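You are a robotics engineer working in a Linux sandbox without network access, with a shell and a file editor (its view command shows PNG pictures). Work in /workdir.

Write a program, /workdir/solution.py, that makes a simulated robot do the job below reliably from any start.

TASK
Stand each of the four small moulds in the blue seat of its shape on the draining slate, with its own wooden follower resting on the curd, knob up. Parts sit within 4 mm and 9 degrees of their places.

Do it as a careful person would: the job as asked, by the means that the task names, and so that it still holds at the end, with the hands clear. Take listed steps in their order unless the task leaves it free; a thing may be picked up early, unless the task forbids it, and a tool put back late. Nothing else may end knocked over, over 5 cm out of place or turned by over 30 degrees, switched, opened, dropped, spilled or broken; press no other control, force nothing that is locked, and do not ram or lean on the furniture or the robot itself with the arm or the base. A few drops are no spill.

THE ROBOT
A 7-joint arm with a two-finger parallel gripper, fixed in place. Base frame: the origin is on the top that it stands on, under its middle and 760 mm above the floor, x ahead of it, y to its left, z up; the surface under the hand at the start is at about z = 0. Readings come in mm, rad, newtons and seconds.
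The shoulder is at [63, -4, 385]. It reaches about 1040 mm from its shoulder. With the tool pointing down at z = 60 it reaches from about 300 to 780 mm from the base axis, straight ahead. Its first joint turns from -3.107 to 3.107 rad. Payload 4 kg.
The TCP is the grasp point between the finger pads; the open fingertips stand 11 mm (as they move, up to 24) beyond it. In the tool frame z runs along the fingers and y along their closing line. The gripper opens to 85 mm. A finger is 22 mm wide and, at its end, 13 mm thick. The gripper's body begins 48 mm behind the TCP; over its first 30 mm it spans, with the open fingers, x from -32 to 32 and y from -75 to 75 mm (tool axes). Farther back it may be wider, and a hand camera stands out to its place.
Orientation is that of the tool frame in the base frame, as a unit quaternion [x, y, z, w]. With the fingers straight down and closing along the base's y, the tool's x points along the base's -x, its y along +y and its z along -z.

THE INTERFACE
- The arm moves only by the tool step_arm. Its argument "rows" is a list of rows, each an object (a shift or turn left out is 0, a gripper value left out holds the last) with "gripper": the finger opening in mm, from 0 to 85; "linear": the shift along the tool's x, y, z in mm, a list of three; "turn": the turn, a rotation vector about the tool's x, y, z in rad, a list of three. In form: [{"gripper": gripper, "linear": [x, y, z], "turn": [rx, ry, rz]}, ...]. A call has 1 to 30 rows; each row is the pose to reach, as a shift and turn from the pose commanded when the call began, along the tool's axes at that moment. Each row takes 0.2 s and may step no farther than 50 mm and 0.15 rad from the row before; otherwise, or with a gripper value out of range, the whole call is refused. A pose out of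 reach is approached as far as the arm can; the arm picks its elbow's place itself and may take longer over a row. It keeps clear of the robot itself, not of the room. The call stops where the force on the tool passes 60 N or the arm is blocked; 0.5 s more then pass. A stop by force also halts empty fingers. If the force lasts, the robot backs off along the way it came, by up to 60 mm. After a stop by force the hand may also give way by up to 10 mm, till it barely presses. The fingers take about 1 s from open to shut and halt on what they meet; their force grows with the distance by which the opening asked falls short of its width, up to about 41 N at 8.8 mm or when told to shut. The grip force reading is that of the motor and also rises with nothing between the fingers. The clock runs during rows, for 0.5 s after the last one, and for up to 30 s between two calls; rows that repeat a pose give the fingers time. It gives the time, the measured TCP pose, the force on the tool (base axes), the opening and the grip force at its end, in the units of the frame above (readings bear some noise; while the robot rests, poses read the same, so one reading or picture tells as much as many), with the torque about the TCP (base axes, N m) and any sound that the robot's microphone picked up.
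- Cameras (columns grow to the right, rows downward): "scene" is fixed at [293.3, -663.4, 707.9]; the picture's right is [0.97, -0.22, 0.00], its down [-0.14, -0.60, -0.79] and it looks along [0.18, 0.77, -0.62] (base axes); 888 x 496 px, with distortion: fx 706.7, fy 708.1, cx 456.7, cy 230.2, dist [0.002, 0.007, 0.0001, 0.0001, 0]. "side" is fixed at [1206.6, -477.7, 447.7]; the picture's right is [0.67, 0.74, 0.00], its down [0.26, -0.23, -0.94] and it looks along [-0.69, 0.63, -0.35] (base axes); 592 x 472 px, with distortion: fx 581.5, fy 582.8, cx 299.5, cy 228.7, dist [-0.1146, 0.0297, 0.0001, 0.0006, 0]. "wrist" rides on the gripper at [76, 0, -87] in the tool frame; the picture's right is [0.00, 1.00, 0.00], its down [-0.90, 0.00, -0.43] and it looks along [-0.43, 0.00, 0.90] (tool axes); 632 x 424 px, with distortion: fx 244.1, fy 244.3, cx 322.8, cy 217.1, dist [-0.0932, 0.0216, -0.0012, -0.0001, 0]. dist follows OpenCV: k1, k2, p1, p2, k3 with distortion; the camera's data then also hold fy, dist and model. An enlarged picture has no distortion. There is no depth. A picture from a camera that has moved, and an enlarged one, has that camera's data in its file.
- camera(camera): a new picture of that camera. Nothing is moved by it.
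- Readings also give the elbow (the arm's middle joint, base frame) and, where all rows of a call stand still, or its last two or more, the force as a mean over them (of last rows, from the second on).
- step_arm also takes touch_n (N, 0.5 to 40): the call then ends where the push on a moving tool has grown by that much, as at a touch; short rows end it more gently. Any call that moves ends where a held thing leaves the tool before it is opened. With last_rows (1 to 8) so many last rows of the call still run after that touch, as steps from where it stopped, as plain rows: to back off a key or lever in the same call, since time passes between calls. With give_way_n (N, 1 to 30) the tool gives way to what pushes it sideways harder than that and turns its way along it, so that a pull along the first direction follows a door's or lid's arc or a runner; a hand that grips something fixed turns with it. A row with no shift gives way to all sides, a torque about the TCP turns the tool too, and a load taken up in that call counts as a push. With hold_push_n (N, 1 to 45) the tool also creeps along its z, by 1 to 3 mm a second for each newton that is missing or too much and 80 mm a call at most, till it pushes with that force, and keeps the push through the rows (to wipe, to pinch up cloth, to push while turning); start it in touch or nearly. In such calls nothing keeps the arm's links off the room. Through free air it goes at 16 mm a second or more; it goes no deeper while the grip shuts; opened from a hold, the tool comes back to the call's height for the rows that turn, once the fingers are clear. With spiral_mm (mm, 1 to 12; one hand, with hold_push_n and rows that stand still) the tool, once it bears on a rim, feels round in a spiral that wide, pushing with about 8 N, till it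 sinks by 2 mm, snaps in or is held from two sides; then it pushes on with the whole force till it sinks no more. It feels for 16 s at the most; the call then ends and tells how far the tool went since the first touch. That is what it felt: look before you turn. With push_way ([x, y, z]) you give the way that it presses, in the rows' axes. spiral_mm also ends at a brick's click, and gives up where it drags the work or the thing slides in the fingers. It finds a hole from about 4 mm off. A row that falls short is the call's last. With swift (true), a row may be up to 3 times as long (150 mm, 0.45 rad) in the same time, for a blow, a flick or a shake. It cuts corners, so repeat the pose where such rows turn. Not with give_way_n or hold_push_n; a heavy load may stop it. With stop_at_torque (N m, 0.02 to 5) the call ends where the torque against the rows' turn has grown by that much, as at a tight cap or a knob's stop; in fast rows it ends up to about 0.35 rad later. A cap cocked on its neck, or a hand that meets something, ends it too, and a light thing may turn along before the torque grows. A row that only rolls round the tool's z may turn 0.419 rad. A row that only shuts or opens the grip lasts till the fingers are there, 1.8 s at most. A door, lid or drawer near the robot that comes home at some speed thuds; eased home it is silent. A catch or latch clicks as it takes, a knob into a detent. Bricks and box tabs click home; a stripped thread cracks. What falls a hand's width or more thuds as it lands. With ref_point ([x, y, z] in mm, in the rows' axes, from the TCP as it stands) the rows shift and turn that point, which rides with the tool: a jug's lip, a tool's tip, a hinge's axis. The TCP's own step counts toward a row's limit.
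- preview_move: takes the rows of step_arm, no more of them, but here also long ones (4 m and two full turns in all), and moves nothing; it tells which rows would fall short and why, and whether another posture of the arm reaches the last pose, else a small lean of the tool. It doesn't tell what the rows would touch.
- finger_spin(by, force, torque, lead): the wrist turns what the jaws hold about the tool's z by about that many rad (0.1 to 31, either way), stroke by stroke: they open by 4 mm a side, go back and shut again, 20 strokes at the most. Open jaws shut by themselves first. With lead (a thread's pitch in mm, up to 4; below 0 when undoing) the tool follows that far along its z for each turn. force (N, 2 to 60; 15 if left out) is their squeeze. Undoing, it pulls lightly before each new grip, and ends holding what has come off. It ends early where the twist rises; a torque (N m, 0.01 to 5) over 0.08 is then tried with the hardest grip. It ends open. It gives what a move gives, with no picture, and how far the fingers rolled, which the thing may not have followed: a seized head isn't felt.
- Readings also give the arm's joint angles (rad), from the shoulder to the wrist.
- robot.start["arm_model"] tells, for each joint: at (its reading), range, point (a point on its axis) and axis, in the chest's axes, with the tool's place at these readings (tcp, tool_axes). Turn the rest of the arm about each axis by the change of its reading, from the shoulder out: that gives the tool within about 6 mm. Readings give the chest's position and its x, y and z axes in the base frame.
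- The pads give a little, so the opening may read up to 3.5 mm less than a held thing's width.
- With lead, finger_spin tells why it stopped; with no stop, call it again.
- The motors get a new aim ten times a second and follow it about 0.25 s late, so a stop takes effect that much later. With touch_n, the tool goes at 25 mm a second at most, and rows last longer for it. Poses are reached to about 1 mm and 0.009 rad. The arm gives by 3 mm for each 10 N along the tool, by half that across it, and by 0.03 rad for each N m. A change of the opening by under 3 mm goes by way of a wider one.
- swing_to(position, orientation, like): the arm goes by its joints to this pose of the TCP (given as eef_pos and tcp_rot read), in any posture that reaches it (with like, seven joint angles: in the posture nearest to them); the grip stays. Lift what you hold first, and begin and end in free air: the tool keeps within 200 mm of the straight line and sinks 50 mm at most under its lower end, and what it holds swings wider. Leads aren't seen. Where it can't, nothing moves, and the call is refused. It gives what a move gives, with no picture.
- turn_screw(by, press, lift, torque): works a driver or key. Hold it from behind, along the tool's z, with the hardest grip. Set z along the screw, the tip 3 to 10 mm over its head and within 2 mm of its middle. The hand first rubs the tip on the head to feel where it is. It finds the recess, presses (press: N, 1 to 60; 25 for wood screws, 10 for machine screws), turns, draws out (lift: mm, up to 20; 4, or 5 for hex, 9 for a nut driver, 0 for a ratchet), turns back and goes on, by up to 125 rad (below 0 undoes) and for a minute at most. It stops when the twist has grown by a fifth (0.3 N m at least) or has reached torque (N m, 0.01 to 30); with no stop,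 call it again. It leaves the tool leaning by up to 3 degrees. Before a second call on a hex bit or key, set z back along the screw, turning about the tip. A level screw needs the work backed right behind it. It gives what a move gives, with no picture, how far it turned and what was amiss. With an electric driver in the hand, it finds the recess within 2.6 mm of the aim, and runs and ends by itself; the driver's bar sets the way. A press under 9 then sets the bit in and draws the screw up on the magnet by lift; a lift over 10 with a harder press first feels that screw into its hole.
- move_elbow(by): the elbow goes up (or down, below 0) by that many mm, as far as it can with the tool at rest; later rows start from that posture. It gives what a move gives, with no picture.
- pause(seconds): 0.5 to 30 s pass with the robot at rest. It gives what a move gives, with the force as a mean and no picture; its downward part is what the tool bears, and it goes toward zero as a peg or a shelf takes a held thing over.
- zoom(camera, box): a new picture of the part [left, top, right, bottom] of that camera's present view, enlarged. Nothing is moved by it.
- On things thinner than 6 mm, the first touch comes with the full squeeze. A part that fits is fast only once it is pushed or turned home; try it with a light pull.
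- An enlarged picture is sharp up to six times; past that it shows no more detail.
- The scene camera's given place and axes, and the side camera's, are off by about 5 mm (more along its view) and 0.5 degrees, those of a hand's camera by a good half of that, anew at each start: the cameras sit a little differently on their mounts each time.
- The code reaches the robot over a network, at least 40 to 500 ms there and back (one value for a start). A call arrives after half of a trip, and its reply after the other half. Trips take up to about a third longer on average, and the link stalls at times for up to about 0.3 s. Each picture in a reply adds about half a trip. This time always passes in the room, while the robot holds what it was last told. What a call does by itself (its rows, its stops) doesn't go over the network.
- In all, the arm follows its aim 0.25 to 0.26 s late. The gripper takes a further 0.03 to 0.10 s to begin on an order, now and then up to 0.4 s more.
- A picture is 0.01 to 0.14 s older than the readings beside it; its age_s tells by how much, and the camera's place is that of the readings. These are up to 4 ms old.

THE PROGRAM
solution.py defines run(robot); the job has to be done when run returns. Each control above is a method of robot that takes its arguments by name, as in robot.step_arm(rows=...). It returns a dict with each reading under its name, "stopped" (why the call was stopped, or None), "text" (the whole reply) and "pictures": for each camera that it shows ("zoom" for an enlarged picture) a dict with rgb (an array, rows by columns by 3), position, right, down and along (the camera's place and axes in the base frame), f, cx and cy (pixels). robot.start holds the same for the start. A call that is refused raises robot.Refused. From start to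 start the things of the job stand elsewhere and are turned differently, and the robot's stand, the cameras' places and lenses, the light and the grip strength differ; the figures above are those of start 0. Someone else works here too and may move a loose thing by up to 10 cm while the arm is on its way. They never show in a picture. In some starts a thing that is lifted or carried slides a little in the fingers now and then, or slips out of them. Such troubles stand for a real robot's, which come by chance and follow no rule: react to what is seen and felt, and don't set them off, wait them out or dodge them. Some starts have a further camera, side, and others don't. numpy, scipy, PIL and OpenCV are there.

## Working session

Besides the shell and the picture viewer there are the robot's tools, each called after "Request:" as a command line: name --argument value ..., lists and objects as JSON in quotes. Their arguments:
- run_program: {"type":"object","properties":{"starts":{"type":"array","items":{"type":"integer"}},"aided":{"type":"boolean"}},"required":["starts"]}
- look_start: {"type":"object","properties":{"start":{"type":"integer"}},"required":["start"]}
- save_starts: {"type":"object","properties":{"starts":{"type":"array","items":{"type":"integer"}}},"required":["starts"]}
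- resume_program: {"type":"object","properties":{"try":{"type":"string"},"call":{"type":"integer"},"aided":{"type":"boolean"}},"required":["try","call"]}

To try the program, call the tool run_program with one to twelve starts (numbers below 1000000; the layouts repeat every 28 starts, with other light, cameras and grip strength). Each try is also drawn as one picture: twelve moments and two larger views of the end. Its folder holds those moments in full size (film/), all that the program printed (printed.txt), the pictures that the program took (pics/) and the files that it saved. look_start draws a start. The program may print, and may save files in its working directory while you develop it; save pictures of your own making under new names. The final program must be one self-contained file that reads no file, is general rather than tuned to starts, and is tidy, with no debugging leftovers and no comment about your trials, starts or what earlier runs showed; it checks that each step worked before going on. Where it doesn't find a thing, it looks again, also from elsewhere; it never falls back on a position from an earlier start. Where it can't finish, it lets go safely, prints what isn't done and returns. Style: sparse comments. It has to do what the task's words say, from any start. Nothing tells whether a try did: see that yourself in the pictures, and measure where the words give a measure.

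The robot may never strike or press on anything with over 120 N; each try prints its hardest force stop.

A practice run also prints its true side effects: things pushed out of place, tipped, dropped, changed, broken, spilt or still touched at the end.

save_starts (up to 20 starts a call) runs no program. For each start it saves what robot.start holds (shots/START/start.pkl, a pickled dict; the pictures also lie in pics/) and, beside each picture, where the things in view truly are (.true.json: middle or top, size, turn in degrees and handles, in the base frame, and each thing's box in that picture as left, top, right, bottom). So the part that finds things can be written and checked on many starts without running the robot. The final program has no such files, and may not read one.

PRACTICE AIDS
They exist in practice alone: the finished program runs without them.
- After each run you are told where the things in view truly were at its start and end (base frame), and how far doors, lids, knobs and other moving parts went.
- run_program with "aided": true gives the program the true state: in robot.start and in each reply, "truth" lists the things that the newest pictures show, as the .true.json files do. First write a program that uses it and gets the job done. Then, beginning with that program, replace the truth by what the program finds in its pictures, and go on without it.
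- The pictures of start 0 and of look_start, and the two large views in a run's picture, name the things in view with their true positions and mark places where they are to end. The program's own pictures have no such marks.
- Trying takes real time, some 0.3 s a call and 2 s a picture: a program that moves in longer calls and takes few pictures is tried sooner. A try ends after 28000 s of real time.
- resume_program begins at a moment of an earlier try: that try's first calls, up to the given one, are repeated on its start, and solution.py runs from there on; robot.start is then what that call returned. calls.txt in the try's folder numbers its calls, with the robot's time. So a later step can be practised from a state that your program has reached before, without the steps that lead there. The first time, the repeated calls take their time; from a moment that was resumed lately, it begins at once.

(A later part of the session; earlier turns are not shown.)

```bash
cd /workdir; cat src/2_vision.py
```

```text
# Vision

SIGHTED = {'mould': 0.6, 'follower': 0.5}


def fingertip(opening):
    """How far the fingertips stand beyond the TCP."""
    return np.sqrt(57.15 ** 2 - (opening / 2 - 5.5) ** 2) - 33.0


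def hand_boxes(opening):
    half, tip = opening / 2, fingertip(opening)
    boxes = [((-32, -75, -80), (32, 75, -48))]
    for side in (-1, 1):
        boxes += [((-11.5, side * half, tip - 38), (11.5, side * (half + 14), tip)),
                  ((-18, side * (half + 1), tip - 75), (18, side * (half + 33), tip - 38))]
    return boxes


def hand_triangles(tool, opening):
    return apply(tool, Solid([box(*b) for b in hand_boxes(opening)], spacing=100).triangles)


def blur(image, sigma):
    return cv2.GaussianBlur(image, (0, 0), sigma)


class View:
    """A picture in log colours, with its camera and with what is known to stand in front of the scene."""

    def __init__(self, picture, mount_error=np.zeros(6), screens=np.zeros((0, 3, 3))):
        self.picture, self.screens = picture, screens
        self.image = np.log(picture['rgb'].astype(np.float32) + 20)
        self.focal = np.array([picture['f'], picture.get('fy', picture['f'])])
        self.centre = np.array([picture['cx'], picture['cy']])
        self.dist = np.array(picture.get('dist', np.zeros(5)), float)
        self.remount(mount_error)

    def remount(self, error):
        axes = np.array([self.picture[k] for k in ('right', 'down', 'along')], float).T
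        self.eye, self.axes = self.picture['position'] + axes @ error[:3], axes @ turn(error[3:])

    def project(self, points):
        local = (points - self.eye) @ self.axes
        x, y = (np.clip(local[..., k] / np.maximum(local[..., 2], 1e-3), -3, 3) for k in (0, 1))
        k1, k2, p1, p2, k3 = self.dist
        r = x * x + y * y
        gain = 1 + r * (k1 + r * (k2 + r * k3))
        bent = [x * gain + 2 * p1 * x * y + p2 * (r + 2 * x * x), y * gain + p1 * (r + 2 * y * y) + 2 * p2 * x * y]
        return np.stack(bent, -1) * self.focal + self.centre

    def frames(self, points, margin=2):
        pixel = self.project(points)
        return ((pixel > margin) & (pixel < np.array(self.image.shape[1::-1]) - 1 - margin)).all(-1)

    def shows(self, points):
        return self.frames(points) & ~hidden(points, self.eye, self.screens)

    def sample(self, points):
        pixel = self.project(points).astype(np.float32)
        return cv2.remap(self.image, pixel[..., 0], pixel[..., 1], cv2.INTER_LINEAR, borderMode=cv2.BORDER_REPLICATE)

    def grain(self, point):
        """Millimetres to a pixel at the point."""
        return (point - self.eye) @ self.axes[:, 2] / self.focal[0]

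    def plan(self, z, step):
        """The plane at this height, as far as the arm reaches and the picture shows: points, colours, what is seen."""
        span = np.arange(-1.3, 1.3, step / (self.eye[2] - z)) * (self.eye[2] - z)
        points = np.stack(np.broadcast_arrays(self.eye[0] + span, self.eye[1] + span[:, None], z), -1)
        seen = self.frames(points) & (norm(points[..., :2], axis=-1) < 1100)
        seen[seen] = self.shows(points[seen])
        x, y, w, h = cv2.boundingRect(seen.astype(np.uint8))
        crop = np.s_[y:y + max(h, 2), x:x + max(w, 2)]
        return points[crop], self.sample(points[crop]), seen[crop]


class Patch:
    """The directions of the sharp edges round a point, for sliding outlines over."""

    def __init__(self, view, centre, radius, step, slack):
        self.view, self.centre, self.step = view, centre, max(step, 0.7 * view.grain(centre))
        self.ahead = unit(centre - view.eye)
        right = unit(np.cross(view.axes[:, 1], self.ahead))
        self.axes = np.array([right, np.cross(self.ahead, right)])
        self.half = int(radius / self.step)
        span = np.arange(-self.half, self.half + 1) * self.step
        grid = centre + span[:, None] * self.axes[0] + span[:, None, None] * self.axes[1]
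        colours = view.sample(grid)
        sharp = blur(colours, 0.8) - 0.6 * blur(colours, 2.5)
        slope = np.gradient(sharp, axis=1) + 1j * np.gradient(sharp, axis=0)
        doubled = (slope * slope).sum(2)
        size = np.abs(doubled)
        field = doubled / (size + max(4 * np.median(size), 0.008 ** 2)) * view.frames(grid)
        self.field = blur(np.dstack([field.real, field.imag]).astype(np.float32), max(slack / self.step, 0.3))

    def match(self, solid, where, reach=0.0, level=True):
        """The best score (1 for sharp edges all round) of the body within reach of this pose, and its pose there."""
        eye = self.view.eye
        points, across, lengths = solid.contour(where, eye)
        rays = (points - eye) * (norm(self.centre - eye) / ((points - eye) @ self.ahead))[:, None]
        n = int(reach / self.step)
        cells = np.round(rays @ self.axes.T / self.step).astype(int) + self.half - n
        keep = ((cells >= 0) & (cells <= 2 * (self.half - n))).all(1) & self.view.shows(points)
        if not keep.any():
            return 0.0, where
        doubled = unit(across[keep] @ self.axes.T) @ (1, 1j)
        doubled = doubled * doubled * lengths[keep] / max(lengths[keep].sum(), 0.7 * lengths.sum())
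        windows = np.lib.stride_tricks.sliding_window_view(self.field, (2 * n + 1, 2 * n + 1), axis=(0, 1))
        scores = np.tensordot(np.c_[doubled.real, doubled.imag].astype(np.float32),
                              windows[cells[keep, 1], cells[keep, 0]], 2)
        row, column = np.unravel_index(scores.argmax(), scores.shape)
        shift = (np.array([column, row]) - n) * self.step @ self.axes
        if level:
            shift = shift - self.ahead * shift[2] / self.ahead[2]
        return float(scores.max()), shifted(where, shift)


def edge_offsets(view, solid, where, reach):
    """For points of the outline: how far outward the picture's edge lies, and how much that is to be trusted."""
    points, across, lengths = solid.contour(where, view.eye, view.screens)
    keep = view.frames(points, 4)
    points, across, lengths = points[keep], across[keep], lengths[keep]
    if len(points) < 10:
        return points, across, np.zeros(len(points)), np.zeros(len(points))
    fine = max(0.2, 0.7 * view.grain(points.mean(0)), reach / 12)
    reach, step = max(reach, 2.5 * fine), 0.7 * fine
    count = int(reach / step) + 10
    s = np.arange(-count, count + 1) * step
    along = unit(np.cross(across, points - view.eye))[:, None]
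    lines = points[:, None] + s[:, None] * across[:, None]
    profile = sum(view.sample(lines + k * along) for k in (-0.7, 0, 0.7)) / 3
    narrow, wide = (cv2.GaussianBlur(profile, (0, 1), k * fine / step, sigmaY=0.01) for k in (1, 4))
    strength = norm(np.gradient(narrow - 0.7 * wide, axis=1), axis=2)
    peak = (strength >= np.roll(strength, 1, 1)) & (strength > np.roll(strength, -1, 1)) & (np.abs(s) <= reach)
    best = np.argmax(peak * strength * np.exp(-(s / reach) ** 2), 1).clip(1, len(s) - 2)
    rows = np.arange(len(points))
    a, b, c = (strength[rows, best + k] for k in (-1, 0, 1))
    offsets = s[best] + step * np.clip(0.5 * (a - c) / np.minimum(a - 2 * b + c, -1e-9), -1, 1)
    trust = lengths * peak[rows, best] * b / (b + 0.5 * np.median(b) + 1e-6) / (1 + (offsets / (0.35 * reach)) ** 2)
    return points, across, offsets, trust


STANDING = (10, 10, 0.05, 0.02, 0.02, 10)
LOOSE = (10, 10, 10, 10, 10, 10)


def refine(solid, where, views, spread=STANDING, reaches=(1.8, 1.4, 1, 0.8), axes=np.eye(3)):
    """Fits the pose to the edges. The spread says how far it may stray, in mm and degrees about the axes."""
    stiffness = np.diag(1 / (np.array(spread) * np.repeat([1, np.pi / 180], 3)) ** 2)
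    strayed = np.zeros(6)
    for reach in reaches:
        pivot = apply(where, solid.middle)
        normal, pull = stiffness.copy(), -stiffness @ strayed
        for view in views:
            points, across, offsets, trust = edge_offsets(view, solid, where, reach)
            jacobian = np.c_[across @ axes, np.cross(points - pivot, across) @ axes]
            normal += jacobian.T @ (jacobian * trust[:, None])
            pull += jacobian.T @ (trust * offsets)
        step = np.linalg.solve(normal, pull)
        strayed += step
        rotation = turn(axes @ step[3:])
        where = pose(rotation, pivot + axes @ step[:3] - rotation @ pivot) @ where
    return where


def agreement(view, solid, where):
    radius = norm(solid.vertices - solid.middle, axis=1).max() + 4
    return Patch(view, apply(where, solid.middle), radius, 0.5, 0.5).match(solid, where)[0]


def calibrate(views, slate):
    """The slate's pose and the hand camera's mounting error, from views of the seats from several sides."""
    spread = np.array([30, 30, 1.5, 0.002, 0.002, 0.2, 4, 4, 4, 0.008, 0.008, 0.008])
    stiffness, state = np.diag(1 / spread ** 2), np.zeros(12)
    where = slate
    for reach in (12, 10, 8):
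        normal, pull = stiffness.copy(), -stiffness @ state
        for view in views:
            # Each view is fitted by itself first, so that the mounting error cannot pair wrong edges.
            _, own = Patch(view, apply(where, SEATS.middle), 170, 0.8, 1.0).match(SEATS, where, reach)
            own = refine(SEATS, own, [view], (10, 10, 5, 0.5, 0.5, 2), (2.5, 1.5, 1))
            points, across, offsets, trust = edge_offsets(view, SEATS, own, 1.0)
            offsets = offsets + ((points - apply(where @ inverse(own), points)) * across).sum(1)
            jacobian = np.c_[across, np.cross(points - where[:3, 3], across),
                             -across @ view.axes, -np.cross(points - view.eye, across) @ view.axes]
            normal += jacobian.T @ (jacobian * trust[:, None])
            pull += jacobian.T @ (trust * offsets)
        state += np.linalg.solve(normal, pull)
        where = pose(turn(state[3:6]) @ slate[:3, :3], slate[:3, 3] + state[:3])
        for view in views:
            view.remount(state[6:])
    return where, state[6:]


def find_slate(view):
    """The likeliest pose of the row of blue seats, and the share of it that shows."""
    step, half = 2.5, 66
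    points, colours, seen = view.plan(20.0, step)
    blue = np.clip((colours[..., 2] - colours[..., 0] - 0.3) / 0.3, 0, 1) * seen
    if blue.sum() < 50:
        return 0.0, None
    x, y, w, h = cv2.boundingRect((blue > 0.5).astype(np.uint8))
    blue = blur(np.pad(blue[y:y + h, x:x + w], half + 20).astype(np.float32), 1.0)
    rings = [ring(OUTLINES[shape] + (u, 0), 3.3, 0) for shape, u in SEAT_PLACE.items()]
    best = 0.0, None
    for yaw in np.radians(np.arange(0, 360, 3)):
        drawing = np.zeros((2 * half + 1, 2 * half + 1), np.float32)
        corners = [np.round(16 * (apply(upright(0, 0, 0, yaw), r)[:, :2] / step + half)).astype(np.int32) for r in rings]
        drawing = blur(cv2.polylines(drawing, corners, True, 1.0, 2, shift=4), 1.0)
        kernel = drawing - blur(drawing, 5.0)
        _, score, _, (column, row) = cv2.minMaxLoc(cv2.matchTemplate(blue, kernel / (kernel * drawing).sum(), cv2.TM_CCORR))
        if score > best[0]:
            best = score, upright(*(points[0, 0, :2] + step * np.array([x + column - 20, y + row - 20])), 0, yaw)
    return best


def blobs(view, kind, count=10):
    """Places where the colours hint at a pale mould or at a dark follower."""
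    step = 3.0
    points, colours, seen = view.plan(32.0 if kind == 'mould' else 15.0, step)
    paleness, light = colours[..., 2] - colours[..., 0], colours.mean(2)
    if kind == 'mould':
        hint, usable = np.minimum(paleness, 0) + 0.4 * light, seen & (paleness < 0.25)
    else:
        hint, usable = -light, seen & (paleness < -0.12)
    weight = usable.astype(np.float32)
    near, far = (blur(hint * weight, s / step) / (blur(weight, s / step) + 1e-4) for s in (12, 35))
    contrast = (near - far) * blur(weight, 10 / step) ** 2 * seen
    peaks = (contrast == maximum_filter(contrast, 9)) & (contrast > 0.04)
    return points[peaks][np.argsort(-contrast[peaks])[:count]]


def coloured_like(view, name, where):
    """Whether the mould's rim is whiter, or the follower's plate browner and darker, than the ground round it."""
    shape, kind = name
    own = ring(OUTLINES[shape], -1.2, MOULD_TOP) if kind == 'mould' else ring(0.6 * OUTLINES[shape], 0, 8.7)
    own, ground = (np.median(view.sample(apply(where, p)[None])[0], 0) for p in (own, ring(OUTLINES['round'], 17, 0)))
    paleness, lighter = own[2] - own[0], (own - ground).mean()
    return paleness < 0.12 and lighter > 0.1 if kind == 'mould' else paleness < -0.2 and lighter < -0.2


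def identify(view, kind, place, reach):
    """The best upright fit of a part of this kind near the place: its score, name and pose."""
    patch = Patch(view, place + 22 * UP, reach + 48, 1.0, 1.0)
    tries = []
    for shape, turns in SYMMETRY.items():
        yaws = np.linspace(0, 2 * np.pi / turns, max(1, 36 // turns), endpoint=False)
        matches = [(*patch.match(SOLIDS[shape, kind], upright(*place, yaw), reach), (shape, kind)) for yaw in yaws]
        tries += sorted(matches, key=first, reverse=True)[:2]
    fits = [(0.0, None, None)]
    for score, where, name in tries:
        if score > max(0.7 * max(map(first, tries)), 0.35):
            turned = (where @ upright(0, 0, 0, yaw) for yaw in np.radians([-6, -3, 0, 3, 6]))
            _, where = max((patch.match(SOLIDS[name], w, 8) for w in turned), key=first)
            where = refine(SOLIDS[name], where, [view])
            fits.append((agreement(view, SOLIDS[name], where), name, where))
    return max(fits, key=first)


def spot(view, kind, table):
    """The parts of this kind that stand on the table in the picture."""
    found = []
    for point in blobs(view, kind):
        if all(norm(point[:2] - where[:2, 3]) > 35 for _, _, where in found):
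            score, name, where = identify(view, kind, np.r_[point[:2], table], 26)
            if score > SIGHTED[kind] and coloured_like(view, name, where):
                found.append((score, name, where))
    return found
```

```bash
cd /workdir; cat src/3_arm.py src/4_plan.py
```

```text
# The arm

SHOULDER = np.array([60.0, 0.0, 385.0])
WRIST_TO_TCP = 309.0
DOWNWARD = np.diag([1.0, -1.0, -1.0])


def tool_rotation(heading, lean, roll=0.0):
    """Fingers down with the camera towards the heading; a lean swings the fingers that way."""
    return turn(heading * UP) @ DOWNWARD @ turn((0, lean, 0)) @ turn((roll, 0, 0))


def tool_angles(tool):
    minus_heading, lean, roll = Rotation.from_matrix(DOWNWARD @ tool[:3, :3]).as_euler('ZYX')
    return -minus_heading, lean, roll


def bearing(point):
    return np.arctan2(point[1] - SHOULDER[1], point[0] - SHOULDER[0])


def polar(tool):
    """Radius, bearing, height, heading from that bearing, lean and roll."""
    heading, lean, roll = tool_angles(tool)
    p = tool[:3, 3]
    return np.array([norm((p - SHOULDER)[:2]), bearing(p), p[2], wrap(heading - bearing(p)), lean, roll])


def from_polar(radius, angle, height, twist, lean, roll=0.0):
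    place = (SHOULDER[0] + radius * np.cos(angle), SHOULDER[1] + radius * np.sin(angle), height)
    return pose(tool_rotation(angle + twist, lean, roll), place)


def stretch(tool):
    return norm(tool[:3, 3] - WRIST_TO_TCP * tool[:3, 2] - SHOULDER)


def sweep(start, goal, pace):
    """Poses from start to goal round the shoulder, eased at both ends."""
    coarse = np.array([from_polar(*p) for p in np.linspace(start, goal, 7)])
    length = norm(np.diff(coarse[:, :3, 3], axis=0), axis=1).max() * 6
    angle = max(norm(turn_between(a, b)) for a, b in zip(coarse, coarse[1:])) * 6
    count = int(max(length / pace, angle / 0.13)) + 1
    steps = np.ones(count) if count < 2 else np.r_[0.5, np.ones(count), 0.6, 0.25]
    return [from_polar(*(start + (goal - start) * s)) for s in np.cumsum(steps) / steps.sum()]


class Arm:
    def __init__(self, robot):
        self.robot = robot
        self.reading = robot.start
        self.aim = self.tool
        self.lens = robot.start['pictures']['wrist']
        axes = np.array([self.lens[k] for k in ('right', 'down', 'along')]).T
        self.camera_in_tool = inverse(self.tool) @ pose(axes, self.lens['position'])
        self.mount_error = np.zeros(6)

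    @property
    def tool(self):
        return pose(Rotation.from_quat(self.reading['tcp_rot']).as_matrix(), self.reading['eef_pos'])

    @property
    def opening(self):
        return self.reading['grip_width']

    def follow(self, poses, opening=None, **options):
        """Runs through the poses; gives the reason if the arm was stopped."""
        for k in range(0, len(poses), 30):
            chunk, rows = poses[k:k + 30], []
            for target in chunk:
                step = inverse(self.aim) @ target
                rows.append({'linear': step[:3, 3].tolist(), 'turn': turn_between(np.eye(4), step).tolist()})
                if opening is not None:
                    rows[-1]['gripper'] = float(np.clip(opening, 0, 85))
            self.reading = self.robot.step_arm(rows=rows, **options)
            miss = self.tool[:3, 3] - chunk[-1][:3, 3]
            twist = turn_between(chunk[-1], self.tool)
            if self.reading['stopped'] or norm(miss) > 6 or norm(twist) > 0.04:
                self.aim = self.tool
                return self.reading['stopped'] or 'fell short'
            # The tool wanders a little round its aim, so a reading only nudges the estimate of it.
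            self.aim = pose(turn(0.4 * twist) @ chunk[-1][:3, :3], chunk[-1][:3, 3] + 0.3 * miss)
        return None

    def here(self):
        now = polar(self.aim)
        last_joint = self.reading['joint angles'][6]
        if abs(now[3]) > 2.6 and now[3] * last_joint < 0:
            now[3] += 2 * np.pi * np.sign(last_joint)
        return now

    def wound_up(self):
        joints = np.abs(self.reading['joint angles'])
        return joints[2] > 1.1 or joints[4] > 2.0 or joints[6] > 3.0

    def line(self, goal, pace=20.0, **options):
        shift, twist = goal[:3, 3] - self.aim[:3, 3], turn_between(self.aim, goal)
        count = int(max(norm(shift) / pace, norm(twist) / 0.1)) + 1
        shares = np.arange(1, count + 1) / count
        return self.follow([pose(turn(s * twist) @ self.aim[:3, :3], self.aim[:3, 3] + s * shift) for s in shares],
                           **options)

    def travel(self, goal, height, pace=40.0, **options):
        """Up to the height, across, and down to the goal."""
        start, end = self.here(), polar(goal)
        stops = [start, start.copy(), end.copy(), end]
        stops[1][2], stops[2][2] = max(height, start[2]), max(height, end[2])
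        poses = [p for a, b in zip(stops, stops[1:]) if np.abs(a - b).max() > 1e-6 for p in sweep(a, b, pace)]
        return self.follow(poses + [goal], **options)

    def swing(self, goal):
        """To the goal by the joints, with the elbow up and the wrist unwound."""
        _, angle, _, twist, _, _ = polar(goal)
        self.reading = self.robot.swing_to(position=goal[:3, 3].tolist(),
                                           orientation=Rotation.from_matrix(goal[:3, :3]).as_quat().tolist(),
                                           like=[float(angle), 0.5, 0.0, 1.5, 0.0, 0.8, float(twist)])
        self.aim = self.tool

    def grip(self, opening):
        self.reading = self.robot.step_arm(rows=[{'gripper': float(np.clip(opening, 0, 85))}])

    def viewpoint(self, point, distance, heading, lean, slant=0.0):
        """The tool pose that has the camera this far from the point, slanted off the vertical towards the heading."""
        rotation = tool_rotation(heading, lean)
        way = np.array([np.cos(heading) * np.sin(slant), np.sin(heading) * np.sin(slant), np.cos(slant)])
        return pose(rotation, point + distance * way - rotation @ self.camera_in_tool[:3, 3])

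    def zoom(self, point, radius):
        camera = self.tool @ self.camera_in_tool
        right, down, along = camera[:3, :3].T
        whole = View({**self.lens, 'position': camera[:3, 3], 'right': right, 'down': down, 'along': along})
        pixels = whole.project(point + radius * np.array([right, -right, down, -down]))
        size = np.array(self.lens['rgb'].shape[1::-1])
        half = np.clip(np.ptp(pixels, axis=0) / 2, 36, size / 2)
        middle = np.clip((pixels.min(0) + pixels.max(0)) / 2, half, size - half)
        corners = [int(v) for v in np.r_[middle - half, middle + half]]
        return self.robot.zoom(camera='wrist', box=corners)['pictures']['zoom']

    def photograph(self):
        return self.robot.camera(camera='wrist')['pictures']['wrist']
# Planning

JAW_LINES = {'heart': (0, 37.7, 90, -37.7), 'round': range(0, 180, 18), 'triangle': (90, 210, 330), 'square': (0, 90)}
LEANS = np.radians([0, 12, 23, 34, -12, -22])
GRIP_HEIGHTS = {'mould': (32.0, 18.0), 'follower': (30.0, 19.5)}
GAPE = 14.0
WRIST_BOXES = [((32, -18, -125), (100, 18, -76)), ((-60, -20, -124), (-32, 20, -80)),
               ((-40, -70, -132), (40, 70, -80)), ((-40, -50, -200), (82, 50, -132))]

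Grasp = namedtuple('Grasp', 'tool width lean')
Plan = namedtuple('Plan', 'cost grasp target')
NO_PLAN = Plan(np.inf, None, None)


@lru_cache(None)
def grasps(name):
    """Ways to hold the upright part: the tool's pose in the part's frame, and the width between the pads."""
    shape, kind = name
    outline = OUTLINES[shape] if kind == 'mould' else repeated([(KNOB_RADIUS, 0)], 24)
    pads, lowest = GRIP_HEIGHTS[kind]
    found = []
    for line in np.radians(JAW_LINES[shape] if kind == 'mould' else range(0, 180, 15)):
        extent = outline @ (np.cos(line), np.sin(line))
        centre = np.mean([outline[np.abs(extent - end) < 0.6].mean(0) for end in (extent.min(), extent.max())], 0)
        for heading in (line - np.pi / 2, line + np.pi / 2):
            for lean in LEANS:
                rotation = tool_rotation(heading, lean)
                depth = (pads - lowest - 11 * abs(np.sin(lean))) / np.cos(lean)
                place = np.r_[centre, pads] + rotation[:, 2] * (depth - fingertip(np.ptp(extent)))
                found.append(Grasp(pose(rotation, place), np.ptp(extent), lean))
    return found


@lru_cache(None)
def hand_points(opening):
    """Points on the surface of the hand, in the tool's frame."""
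    clouds = []
    for a, b in hand_boxes(opening) + WRIST_BOXES:
        counts = np.ceil(np.abs(np.subtract(a, b)) / 12).astype(int)
        grid = np.stack(np.meshgrid(*(np.linspace(0, 1, n + 1) for n in counts)), -1).reshape(-1, 3)
        clouds.append(a + grid[((grid == 0) | (grid == 1)).any(1)] * np.subtract(b, a))
    return np.concatenate(clouds)


def backed(tool, distance):
    return shifted(tool, -distance * tool[:3, 2])


def strain(tool):
    """How awkward the pose is for the arm; infinite where it is out of reach."""
    reach, twist = stretch(tool), abs(wrap(np.arctan2(-tool[0, 1], tool[1, 1]) + np.pi - bearing(tool[:3, 3])))
    if not 265 < reach < 712 or twist > 2.65:
        return np.inf
    return (twist / 1.7) ** 2 + max(reach - 660, 0) / 20 + max(340 - reach, 0) / 50


class Bench:
    """Where the slate and the parts were last seen, and what follows from that for the hand."""

    def __init__(self):
        self.slate = None
        self.places = {}
        self.footprints = []
        self.open_side = 0

    @property
    def table(self):
        return self.slate[2, 3]

    def home(self, name):
        """Where the part belongs; a follower goes by its mould once that is seated."""
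        shape, kind = name
        seat = self.slate @ upright(SEAT_PLACE[shape], 0, SLATE_TOP, 0)
        if kind == 'mould':
            return seat
        return (self.places[shape, 'mould'] if self.done((shape, 'mould')) else seat) @ upright(0, 0, CURD, 0)

    def homes(self, name):
        turns = SYMMETRY[name[0]]
        return [self.home(name) @ upright(0, 0, 0, 2 * np.pi * k / turns) for k in range(turns)]

    def done(self, name):
        if name not in self.places or name[1] == 'follower' and not self.done((name[0], 'mould')):
            return False
        miss, turns = inverse(self.home(name)) @ self.places[name], SYMMETRY[name[0]]
        twist = np.degrees(wrap(turns * yaw_of(miss)) / turns) if name[0] != 'round' else 0
        return norm(miss[:2, 3]) < 3 and abs(miss[2, 3]) < 3.5 and abs(twist) < 7 and tilt_of(miss) < 5

    def note(self, name, where):
        self.places[name] = where
        if abs(where[2, 3] - self.table) < 3:
            self.footprints.append(where[:2, 3])

    def move_slate(self, slate):
        for name in [name for name in self.places if self.done(name)]:
            self.places[name] = slate @ inverse(self.slate) @ self.places[name]
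        self.slate = slate

    def screens(self, but=None):
        return [apply(where, SOLIDS[name].triangles) for name, where in self.places.items() if name != but]

    def clearance(self, points, but):
        """The least distance from the points to the table, the slate and the other parts."""
        points = points[points[:, 2] < max(self.table + 110, points[:, 2].min() + 1)]
        gaps = [points[:, 2].min() - self.table, SLATE.distance(self.slate, points)]
        for name, where in self.places.items():
            near = points[norm(points[:, :2] - where[:2, 3], axis=1) < 65]
            if name != but and len(near):
                gaps.append(SOLIDS[name].distance(where, near))
        return min(gaps)

    def trespass(self, points):
        """How far the points reach into the unsurveyed space behind the slate, or round the robot's foot."""
        _, across, height = apply(inverse(self.slate), points).T
        behind = -self.open_side * across
        return max(np.minimum(behind - 95, 170 - height).max(), np.minimum(behind - 15, 28 - height).max(),
                   np.minimum(175 - norm(points[:, :2], axis=1), 120 - height).max(), 0)

    def crowding(self, name, grasp, where):
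        points = apply(where @ grasp.tool, hand_points(round(grasp.width + GAPE)))
        gap = self.clearance(points, name)
        return np.inf if gap < 1.5 else max(8 - gap, 0) / 2.5 + self.trespass(points) / 6

    def plan(self, name, source, targets, shunned=()):
        """The easiest grasp for taking the part from the source to one of the targets."""
        options = []
        for k, grasp in enumerate(grasps(name)):
            cost = (grasp.lean / 0.45) ** 2 + 0.5 * (grasp.lean < 0) + strain(source @ grasp.tool)
            cost += 4 * sum(norm(turn_between(source @ grasp.tool, tool)) < 0.5 and apart(source, tool) < 40
                            for tool in shunned)
            if cost < np.inf:
                options += [(cost + strain(target @ grasp.tool), k, target) for target in targets]
        at_source = lru_cache(None)(lambda k: self.crowding(name, grasps(name)[k], source))
        best = NO_PLAN
        for cost, k, target in sorted(options, key=first):
            if cost >= best.cost:
                break
            if cost + at_source(k) < best.cost:
                cost += at_source(k) + self.crowding(name, grasps(name)[k], target)
                best = min(best, Plan(cost, grasps(name)[k], target), key=first)
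        return best

    def free_spots(self, name, count=3):
        """Roomy places in easy reach, between places where things have been seen to stand on the table."""
        corners = apply(self.slate, SLATE.vertices[:4])[:, :2]
        planes = ConvexHull(np.concatenate([corners, self.footprints])).equations
        span = np.arange(-900, 900, 15.0)
        grid = np.stack(np.meshgrid(span, span), -1).reshape(-1, 2)
        grid = grid[(grid @ planes[:, :2].T + planes[:, 2]).max(1) < -5]
        others = np.array([where[:2, 3] for other, where in self.places.items() if other != name])
        room = norm(grid[:, None] - others, axis=2).min(1)
        aside = self.open_side * (grid - self.slate[:2, 3]) @ self.slate[:2, 1]
        cost = np.abs(norm(grid, axis=1) - 560) / 100 + np.maximum(105 - room, 0) / 12
        cost += norm(grid - self.places[name][:2, 3], axis=1) / 400
        spots = []
        for k in np.argsort(cost):
            if room[k] > 68 and aside[k] > 90 and all(norm(grid[k] - s) > 60 for s in spots):
                spots.append(grid[k])
        return spots[:count]

    def next_move(self, name, shunned=()):
        """Straight home if one grasp suits both ends; else to a free spot, turned so that another grasp does."""
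        source, homes = self.places[name], self.homes(name)
        best = self.plan(name, source, homes, shunned)
        if best.cost > 7:
            for spot in self.free_spots(name):
                for yaw in np.arange(0, 2 * np.pi / SYMMETRY[name[0]], np.pi / 6):
                    stop = upright(*spot, self.table, yaw)
                    leg = self.plan(name, source, [stop], shunned)
                    if leg.cost + 3 < best.cost:
                        onward = self.plan(name, stop, homes).cost
                        best = min(best, leg._replace(cost=leg.cost + onward + 3), key=first)
        return best

    def passing_height(self, start, end, points, but):
        """The lowest height of the tool at which the points that ride with it clear everything on the way."""
        for height in np.arange(min(start[2], end[2]), 300, 8):
            a, b = start.copy(), end.copy()
            a[2], b[2] = max(a[2], height), max(b[2], height)
            clouds = [apply(tool, points) for tool in sweep(a, b, 25)]
            if all(self.clearance(cloud, but) > 9 and self.trespass(cloud) == 0 for cloud in clouds):
                return height
        return 300
```

```bash
cd /workdir; cat src/5_job.py; cat dev/spy.py; cat dev/build.sh dev/tr.sh
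```

```text
# The job

LIP = {'mould': SEAT_TOP - SLATE_TOP, 'follower': MOULD_TOP - CURD}
IN_HAND = (4, 0.7, 4, 0.7, 6, 4)
SEATED = (10, 10, 5, 3, 3, 10)


class Setback(Exception):
    """A step went wrong; the hand is empty and the job goes on from what is seen next."""


class GiveUp(Exception):
    pass


class Job:
    def __init__(self, robot):
        self.arm, self.bench = Arm(robot), Bench()
        self.last_seen = {}
        self.shunned = []
        self.held = None

    # Moving and looking

    def riding_points(self, opening):
        points = hand_points(round(opening))
        if self.held:
            points = np.concatenate([points, apply(self.in_hand, SOLIDS[self.held].vertices)])
        return points

    def go(self, goal, opening=None):
        """Through free air to the goal, over whatever stands in the way."""
        for _ in range(2):
            if self.arm.wound_up():
                self.unwind()
            points = self.riding_points(opening or self.arm.opening)
            height = self.bench.passing_height(self.arm.here(), polar(goal), points, self.held)
            stopped = self.arm.travel(goal, max(height, 100 if self.held else 110), 30 if self.held else 40, opening=opening)
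            self.check_hold()
            if not stopped:
                return
            self.unwind()
        raise Setback(f'the arm did not get there: {stopped}')

    def unwind(self):
        radius, angle, _, twist, lean, roll = self.arm.here()
        self.arm.line(shifted(self.arm.aim, max(260 - self.arm.aim[2, 3], 0) * UP), 30)
        self.check_hold()
        self.arm.swing(from_polar(np.clip(radius, 480, 600), angle, 260, np.clip(twist, -2, 2), lean, roll))
        self.check_hold()

    def view(self, point=None, radius=None, screens=()):
        picture = self.arm.photograph() if point is None else self.arm.zoom(point, radius)
        screens = [hand_triangles(self.arm.tool, self.arm.opening), *screens]
        return View(picture, self.arm.mount_error, np.concatenate(screens))

    def overview(self, point, distance=380.0, twist=0.0):
        """Brings the camera over the point, or as near to that as the arm goes with ease."""
        for lean in (0.35, 0.5, 0.2, 0.65):
            for slant in (0, -0.2, 0.2, -0.4, 0.4, -0.6, 0.6):
                tool = self.arm.viewpoint(point, distance, bearing(point) + twist, lean, slant)
                if 330 < stretch(tool) < 690:
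                    return tool
        raise Setback('no viewpoint is in reach')

    def survey_from(self, tool):
        if self.arm.wound_up() or self.arm.travel(tool, 260, opening=85):
            self.unwind()
            self.arm.travel(tool, 260, opening=85)

    # Finding things

    def find_slate(self):
        """Looks round for the blue seats, then measures them and the camera's mounting from several sides."""
        facing = bearing(self.arm.aim[:3, 3])
        angles = sorted(np.arange(-2.4, 2.5, 0.6), key=lambda a: abs(a - facing) + 0.5 * abs(a))
        for radius, angle in [(r, a) for r in (480, 360, 560) for a in angles]:
            self.survey_from(from_polar(radius, angle, 400, 0, 0.35))
            score, slate = find_slate(self.view())
            if score < 0.25:
                continue
            self.survey_from(self.overview(slate[:3, 3], 330))
            views = [self.view(slate[:3, 3], 180)]
            score, slate = find_slate(views[0])
            if score < 0.3:
                continue
            centre = slate[:3, 3] + 20 * UP
            for distance, twist, lean, slant in ((290, 1.57, 0.3, 0.1), (290, -1.57, 0.3, 0.1), (330, -1.57, 0, 0.6)):
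                self.survey_from(self.arm.viewpoint(centre, distance, bearing(centre) + twist, lean, slant))
                views.append(self.view(centre, 130))
            slate, mount_error = calibrate(views, slate)
            if min(agreement(view, SEATS, slate) for view in views) > 0.55:
                self.bench.slate, self.arm.mount_error = upright(*slate[:3, 3], yaw_of(slate)), mount_error
                return
        raise GiveUp('the slate was not found')

    def record(self, name, where):
        self.bench.note(name, where)
        self.last_seen[name] = where

    def spot_missing(self, view):
        for kind in SIGHTED:
            if any(name[1] == kind and name not in self.bench.places for name in SOLIDS):
                for _, name, where in sorted(spot(view, kind, self.bench.table), key=first, reverse=True):
                    taken = any(apart(where, other) < 30 for other in self.bench.places.values())
                    if name not in self.bench.places and not taken and self.bench.clearance(where[None, :3, 3] + 12 * UP, name) > 10:
                        self.record(name, where)

    def search(self):
        """Looks over the table, the likeliest places first, till every part is found."""
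        bench = self.bench
        points = [from_polar(radius, angle, bench.table + 20, 0, 0)[:3, 3]
                  for radius in (330, 520, 710) for angle in np.arange(-2.6, 2.6, 230 / radius)]
        points += [where[:3, 3] + 20 * UP for name, where in self.last_seen.items() if name not in bench.places]
        for _ in range(14):
            missing = [name for name in SOLIDS if name not in bench.places]
            if not missing:
                break
            hints = [self.last_seen[name] for name in missing if name in self.last_seen]
            middle = np.mean([where[:3, 3] for where in hints[:1] or [bench.slate, *bench.places.values()]], 0)
            point = points.pop(np.argmin([norm(p - middle) for p in points]))
            self.survey_from(self.overview(point))
            self.spot_missing(self.view(point, 200))
        if bench.places and not bench.open_side:
            middle = np.mean([where[:3, 3] for where in bench.places.values()], 0)
            bench.open_side = np.sign(apply(inverse(bench.slate), middle)[1])

    def review(self, view, name):
        """Measures the part anew and tells how far it has moved; forgets it and its neighbours if they are gone."""
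        bench, before = self.bench, self.bench.places[name]
        for other, where in list(bench.places.items()):
            points = apply(where, SOLIDS[other].vertices)
            if other == name or not bench.done(other) and view.shows(points).mean() > 0.9:
                score, seen, where = identify(view, other[1], where[:3, 3], 12)
                if seen == other and score > SIGHTED[other[1]]:
                    self.record(other, where)
                else:
                    del bench.places[other]
        self.spot_missing(view)
        if name not in bench.places:
            raise Setback('it is not where it was')
        corners = SOLIDS[name].vertices
        turned = [bench.places[name] @ upright(0, 0, 0, 2 * np.pi * k / SYMMETRY[name[0]]) for k in range(SYMMETRY[name[0]])]
        bench.places[name] = min(turned, key=lambda where: norm(turn_between(where, before)))
        return norm(apply(bench.places[name], corners) - apply(before, corners), axis=1).max()

    # Handling a part

    def check_hold(self):
        if self.held and (self.arm.reading['finger_force'] < 15 or abs(self.arm.opening - self.grasp.width) > 5):
            name, self.held = self.held, None
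            self.last_seen[name] = upright(*(self.arm.tool @ self.in_hand)[:2, 3], self.bench.table, 0)
            self.bench.places.pop(name, None)
            self.arm.line(shifted(self.arm.aim, 60 * UP), 30)
            raise Setback('it slipped out of the fingers')

    def pick(self, name, grasp):
        arm, bench = self.arm, self.bench
        opening = grasp.width + GAPE
        self.go(backed(bench.places[name] @ grasp.tool, 100), 85)
        if self.review(self.view(apply(bench.places[name], SOLIDS[name].middle), 110), name) > 7:
            raise Setback('it has been moved')
        arm.line(backed(bench.places[name] @ grasp.tool, 50), 30)
        if self.review(self.view(apply(bench.places[name], SOLIDS[name].middle), 45), name) > 4:
            raise Setback('it has been moved')
        tool = bench.places[name] @ grasp.tool
        if bench.crowding(name, grasp, bench.places[name]) == np.inf:
            raise Setback('there is no room for the fingers')
        arm.line(backed(tool, 40), opening=opening)
        stopped = arm.line(tool, touch_n=4)
        if not stopped:
            arm.grip(grasp.width - 12)
        if stopped or arm.reading['finger_force'] < 20 or abs(arm.opening - grasp.width) > 4:
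            self.shunned.append(tool)
            arm.grip(opening)
            arm.line(backed(arm.aim, 70), 30)
            raise Setback('the fingers did not get hold of it')
        self.held, self.grasp, self.in_hand = name, grasp, inverse(arm.tool) @ bench.places[name]
        arm.line(shifted(arm.aim, 12 * UP))
        self.check_hold()

    def measure_hold(self):
        """Finds how the part sits in the fingers; it may have slid or swung about the pads."""
        solid, tool = SOLIDS[self.held], self.arm.tool
        centre = apply(tool @ self.in_hand, solid.middle)
        view = self.view(centre, 45)
        patch = Patch(view, centre, 55, 0.6, 0.8)
        tries = []
        for swing in np.radians(np.arange(-16, 17, 4)):
            for sunk in (-3, 0, 3, 6, 10):
                where = shifted(tool @ pose(turn((0, swing, 0)), (0, 0, 0)) @ self.in_hand, -sunk * UP)
                score, moved = patch.match(solid, where, 4, level=False)
                tries.append((score - 0.25 * abs(swing) - 0.004 * (abs(sunk) + norm((moved - where)[:3, 3])), moved))
        fits = [refine(solid, where, [view], IN_HAND, axes=tool[:3, :3])
                for where in (tool @ self.in_hand, *(where for _, where in sorted(tries, key=first)[-3:]))]
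        scores = [agreement(view, solid, where) for where in fits]
        best = np.argmax(scores + np.array([0.03, 0, 0, 0]))
        if scores[best] > 0.3:
            self.in_hand = inverse(tool) @ fits[best]

    def measure_home(self, name, target):
        """Measures the seat or the mould that is to take the held part, and gives the target anew."""
        bench, mould = self.bench, (name[0], 'mould')
        within = inverse(bench.home(name)) @ target
        held = apply(self.arm.tool @ self.in_hand, SOLIDS[name].triangles)
        if name == mould:
            view = self.view(target[:3, 3], 90, [held, *bench.screens(name)])
            _, slate = Patch(view, apply(bench.slate, SEATS.middle), 180, 0.8, 1.0).match(SEATS, bench.slate, 8)
            slate = refine(SEATS, slate, [view], (10, 10, 0.05, 0.02, 0.02, 0.3))
            bench.move_slate(slate)
        else:
            view = self.view(target[:3, 3] + 10 * UP, 50, [held])
            where = bench.places[mould]
            _, where = Patch(view, apply(where, SOLIDS[mould].middle), 60, 0.6, 0.8).match(SOLIDS[mould], where, 5)
            self.record(mould, refine(SOLIDS[mould], where, [view]))
        return bench.home(name) @ within

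    def lower(self, target, lip):
        """Lowers the held part till it bears, and tells how far it stands above the target."""
        hand = inverse(self.in_hand)
        self.arm.line(shifted(target, (lip + 5) * UP) @ hand, 15)
        self.check_hold()
        self.arm.line(shifted(target, -4 * UP) @ hand, touch_n=8)
        self.check_hold()
        return (self.arm.tool @ self.in_hand)[2, 3] - target[2, 3]

    def release(self):
        name, self.held = self.held, None
        self.record(name, self.arm.tool @ self.in_hand)
        self.arm.grip(self.grasp.width + 9)
        self.arm.line(backed(self.arm.aim, 35), 15)
        self.arm.line(backed(self.arm.aim, 60), 30, opening=85)

    def place(self, name, target):
        arm, bench = self.arm, self.bench
        homeward = target[2, 3] > bench.table + 5
        for _ in range(3):
            heading = tool_angles(target @ self.grasp.tool)[0]
            aside = np.array([-50 * np.cos(heading), -50 * np.sin(heading), 0])
            lookout = shifted(target, aside + 30 * UP)
            while bench.clearance(apply(lookout @ self.grasp.tool, self.riding_points(arm.opening)), name) < 12:
                lookout = shifted(lookout, 4 * UP)
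            self.go(lookout @ self.grasp.tool)
            self.measure_hold()
            if homeward:
                target = self.measure_home(name, target)
            arm.line(shifted(target, (lookout - target)[2, 3] * UP) @ inverse(self.in_hand), 20)
            self.check_hold()
            if self.lower(target, LIP[name[1]]) < 3:
                self.release()
                return
            arm.line(shifted(arm.aim, 20 * UP))
        raise GiveUp('it does not go in')

    def inspect(self, name):
        """Measures a part that has been set down."""
        bench, solid = self.bench, SOLIDS[name]
        where = bench.places[name]
        view = self.view(apply(where, solid.middle), 50, bench.screens(name))
        _, where = Patch(view, apply(where, solid.middle), 60, 0.6, 0.8).match(solid, where, 4)
        where = refine(solid, where, [view], SEATED)
        if agreement(view, solid, where) < 0.45:
            del bench.places[name]
            raise Setback('it is not where it was put')
        self.record(name, where)

    def move(self, name, plan):
        self.pick(name, plan.grasp)
        self.place(name, plan.target)
        self.inspect(name)

    def undone(self):
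        return [name for name in SOLIDS if not self.bench.done(name)]

    def work(self):
        arm, bench = self.arm, self.bench
        arm.line(shifted(arm.aim, max(360 - arm.aim[2, 3], 0) * UP), 40)
        arm.swing(from_polar(480, bearing(arm.aim[:3, 3]), 400, 0, 0.35))
        self.find_slate()
        for _ in range(30):
            self.search()
            ready = [name for name in self.undone()
                     if name in bench.places and (name[1] == 'mould' or bench.done((name[0], 'mould')))]
            plans = [(bench.next_move(name, self.shunned), name) for name in ready]
            plan, name = min(plans, key=lambda p: p[0].cost + 10 * (p[1][1] == 'follower'), default=(NO_PLAN, None))
            if plan.grasp is None:
                return
            try:
                self.move(name, plan)
            except Setback as setback:
                print(f'{" ".join(name)}: {setback}')
                if self.held:
                    raise GiveUp(str(setback))


def run(robot):
    job = Job(robot)
    try:
        job.work()
    except GiveUp as reason:
        print(f'Stopped: {reason}')
    job.arm.line(shifted(job.arm.aim, 100 * UP), 30)
    left = job.undone()
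    print('Not done: ' + ', '.join(' '.join(name) for name in left) if left else 'All moulds and followers are in place.')


import json, pickle, time, traceback
_run = run
def run(robot):
    T={}; log=[]; out=open('trace.txt','w'); state={}
    def say(*a): print('%6.1f'%state.get('t',0),*a,file=out,flush=True)
    def note(r):
        state['t']=r.get('t',state.get('t',0))
        for t in r.get('truth') or []: T[t['name']]=dict(t,t=state['t'])
    note(robot.start)
    class Spy:
        def __getattr__(s,n):
            f=getattr(robot,n)
            if n in ('start','Refused'): return f
            def g(**k):
                r=f(**k); note(r); state['n']=state.get('n',0)+1
                if n not in ('zoom','camera','preview_move'):
                    say('   #%d'%state['n'],n,len(k.get('rows',())),{a:b for a,b in k.items() if a not in ('rows','like','position','orientation')} or '',r['eef_pos'],'F',r['force'],'w',r['grip_width'],r['finger_force'],'j',np.round(r['joint angles'],1).tolist(),(r['stopped'] or '')[:70],r.get('sound') or '')
                return r
            return g
    def err(name,w):
        t=T.get(' '.join(name))
        if not t: return ''
        k=SYMMETRY[name[0]]; c=apply(w,SOLIDS[name].middle)
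        return 'err %s yaw %.1f tilt %.1f/%s age %.0f'%((c-t['centre']).round(1).tolist(),np.degrees(wrap(k*(yaw_of(w)-np.radians(t['yaw'])))/k),tilt_of(w),t['tilt'],state['t']-t['t'])
    def hook(cls,n,after=None,before=None):
        f=getattr(cls,n)
        def g(self,*a,**k):
            state['in']=n
            if before: say(n,'<',before(self,*a,**k))
            try: r=f(self,*a,**k)
            except Exception as e: say(n,'!',repr(e)); raise
            if after: say(n,'>',after(self,r,*a,**k))
            return r
        setattr(cls,n,g)
    def keep(self,v,*a,**k):
        p=dict(v.picture); p['png']=cv2.imencode('.jpg',p.pop('rgb'),[cv2.IMWRITE_JPEG_QUALITY,98])[1]
        log.append(dict(tag=traceback.extract_stack()[-3].name,t=state['t'],pic=p,tool=self.arm.tool,w=self.arm.opening,T=dict(T),mount=self.arm.mount_error,held=self.held,in_hand=getattr(self,'in_hand',None),places=dict(self.bench.places),slate=self.bench.slate))
        state['v']=v
        return '%d #%d %s'%(len(log)-1,state['n'],log[-1]['tag'])
    hook(Job,'view',keep)
    hook(Job,'record',lambda s,r,n,w:(n,w[:3,3].round(1).tolist(),'%.2f'%agreement(state['v'],SOLIDS[n],w),err(n,w),s.bench.done(n)))
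    hook(Job,'move',before=lambda s,n,p:(n,'cost %.1f'%p.cost,polar(s.bench.places[n]@p.grasp.tool).round(2).tolist(),polar(p.target@p.grasp.tool).round(2).tolist(),round(p.grasp.width,1)))
    def pre(s): state['ih']=s.in_hand; return ''
    def post(s,r):
        d=s.in_hand@inverse(state['ih']); c=apply(state['ih'],SOLIDS[s.held].middle)
        return (apply(d,c)-c).round(1).tolist(),np.degrees(turn_between(np.eye(4),d)).round(1).tolist(),'%.2f'%agreement(state['v'],SOLIDS[s.held],s.arm.tool@s.in_hand),err(s.held,s.arm.tool@s.in_hand)
    hook(Job,'measure_hold',post,pre)
    hook(Job,'measure_home',lambda s,r,n,t:((r-t)[:3,3].round(1).tolist(),'%.2f'%np.degrees(wrap(yaw_of(r)-yaw_of(t)))))
    hook(Job,'lower',lambda s,r,*a:r)
    hook(Job,'unwind',before=lambda s:'')
    hook(Job,'find_slate',lambda s,r:(s.bench.slate[:3,3].round(1).tolist(),np.degrees(yaw_of(s.bench.slate)).round(1),s.arm.mount_error.round(3).tolist()))
    for n,a,b in EXTRA: hook(Job,n,a,b)
    try: _run(Spy())
    except Exception: traceback.print_exc(file=out); print(traceback.format_exc()[-600:])
    say('TRUTH',json.dumps(T))
    say('end cpu %.0f'%time.process_time()); out.close()
    pickle.dump(log,open('log.pkl','wb'))
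EXTRA=[]
cd /workdir
python3 - "$@" <<'PY'
import glob,sys
parts=[open(f).read().strip('\n') for f in sorted(glob.glob('src/[0-9]*.py'))]
s='\n\n\n'.join(parts)+'\n'
for extra in sys.argv[1:]: s+=open('dev/%s.py'%extra).read()
open('solution.py','w').write(s)
PY
# usage: tr.sh RUN PATTERN BEFORE AFTER
sed 's/np.float64//g; s/np.False_/F/; s/np.True_/T/; s/stopped in row \([0-9]*\): the force on the tool changed.*/touch r\1/' runs/$1/trace.txt | grep -v 'measure_hold <' | grep -v TRUTH | grep -m${5:-1} -B$3 -A$4 -E "$2" | cut -c1-170
```

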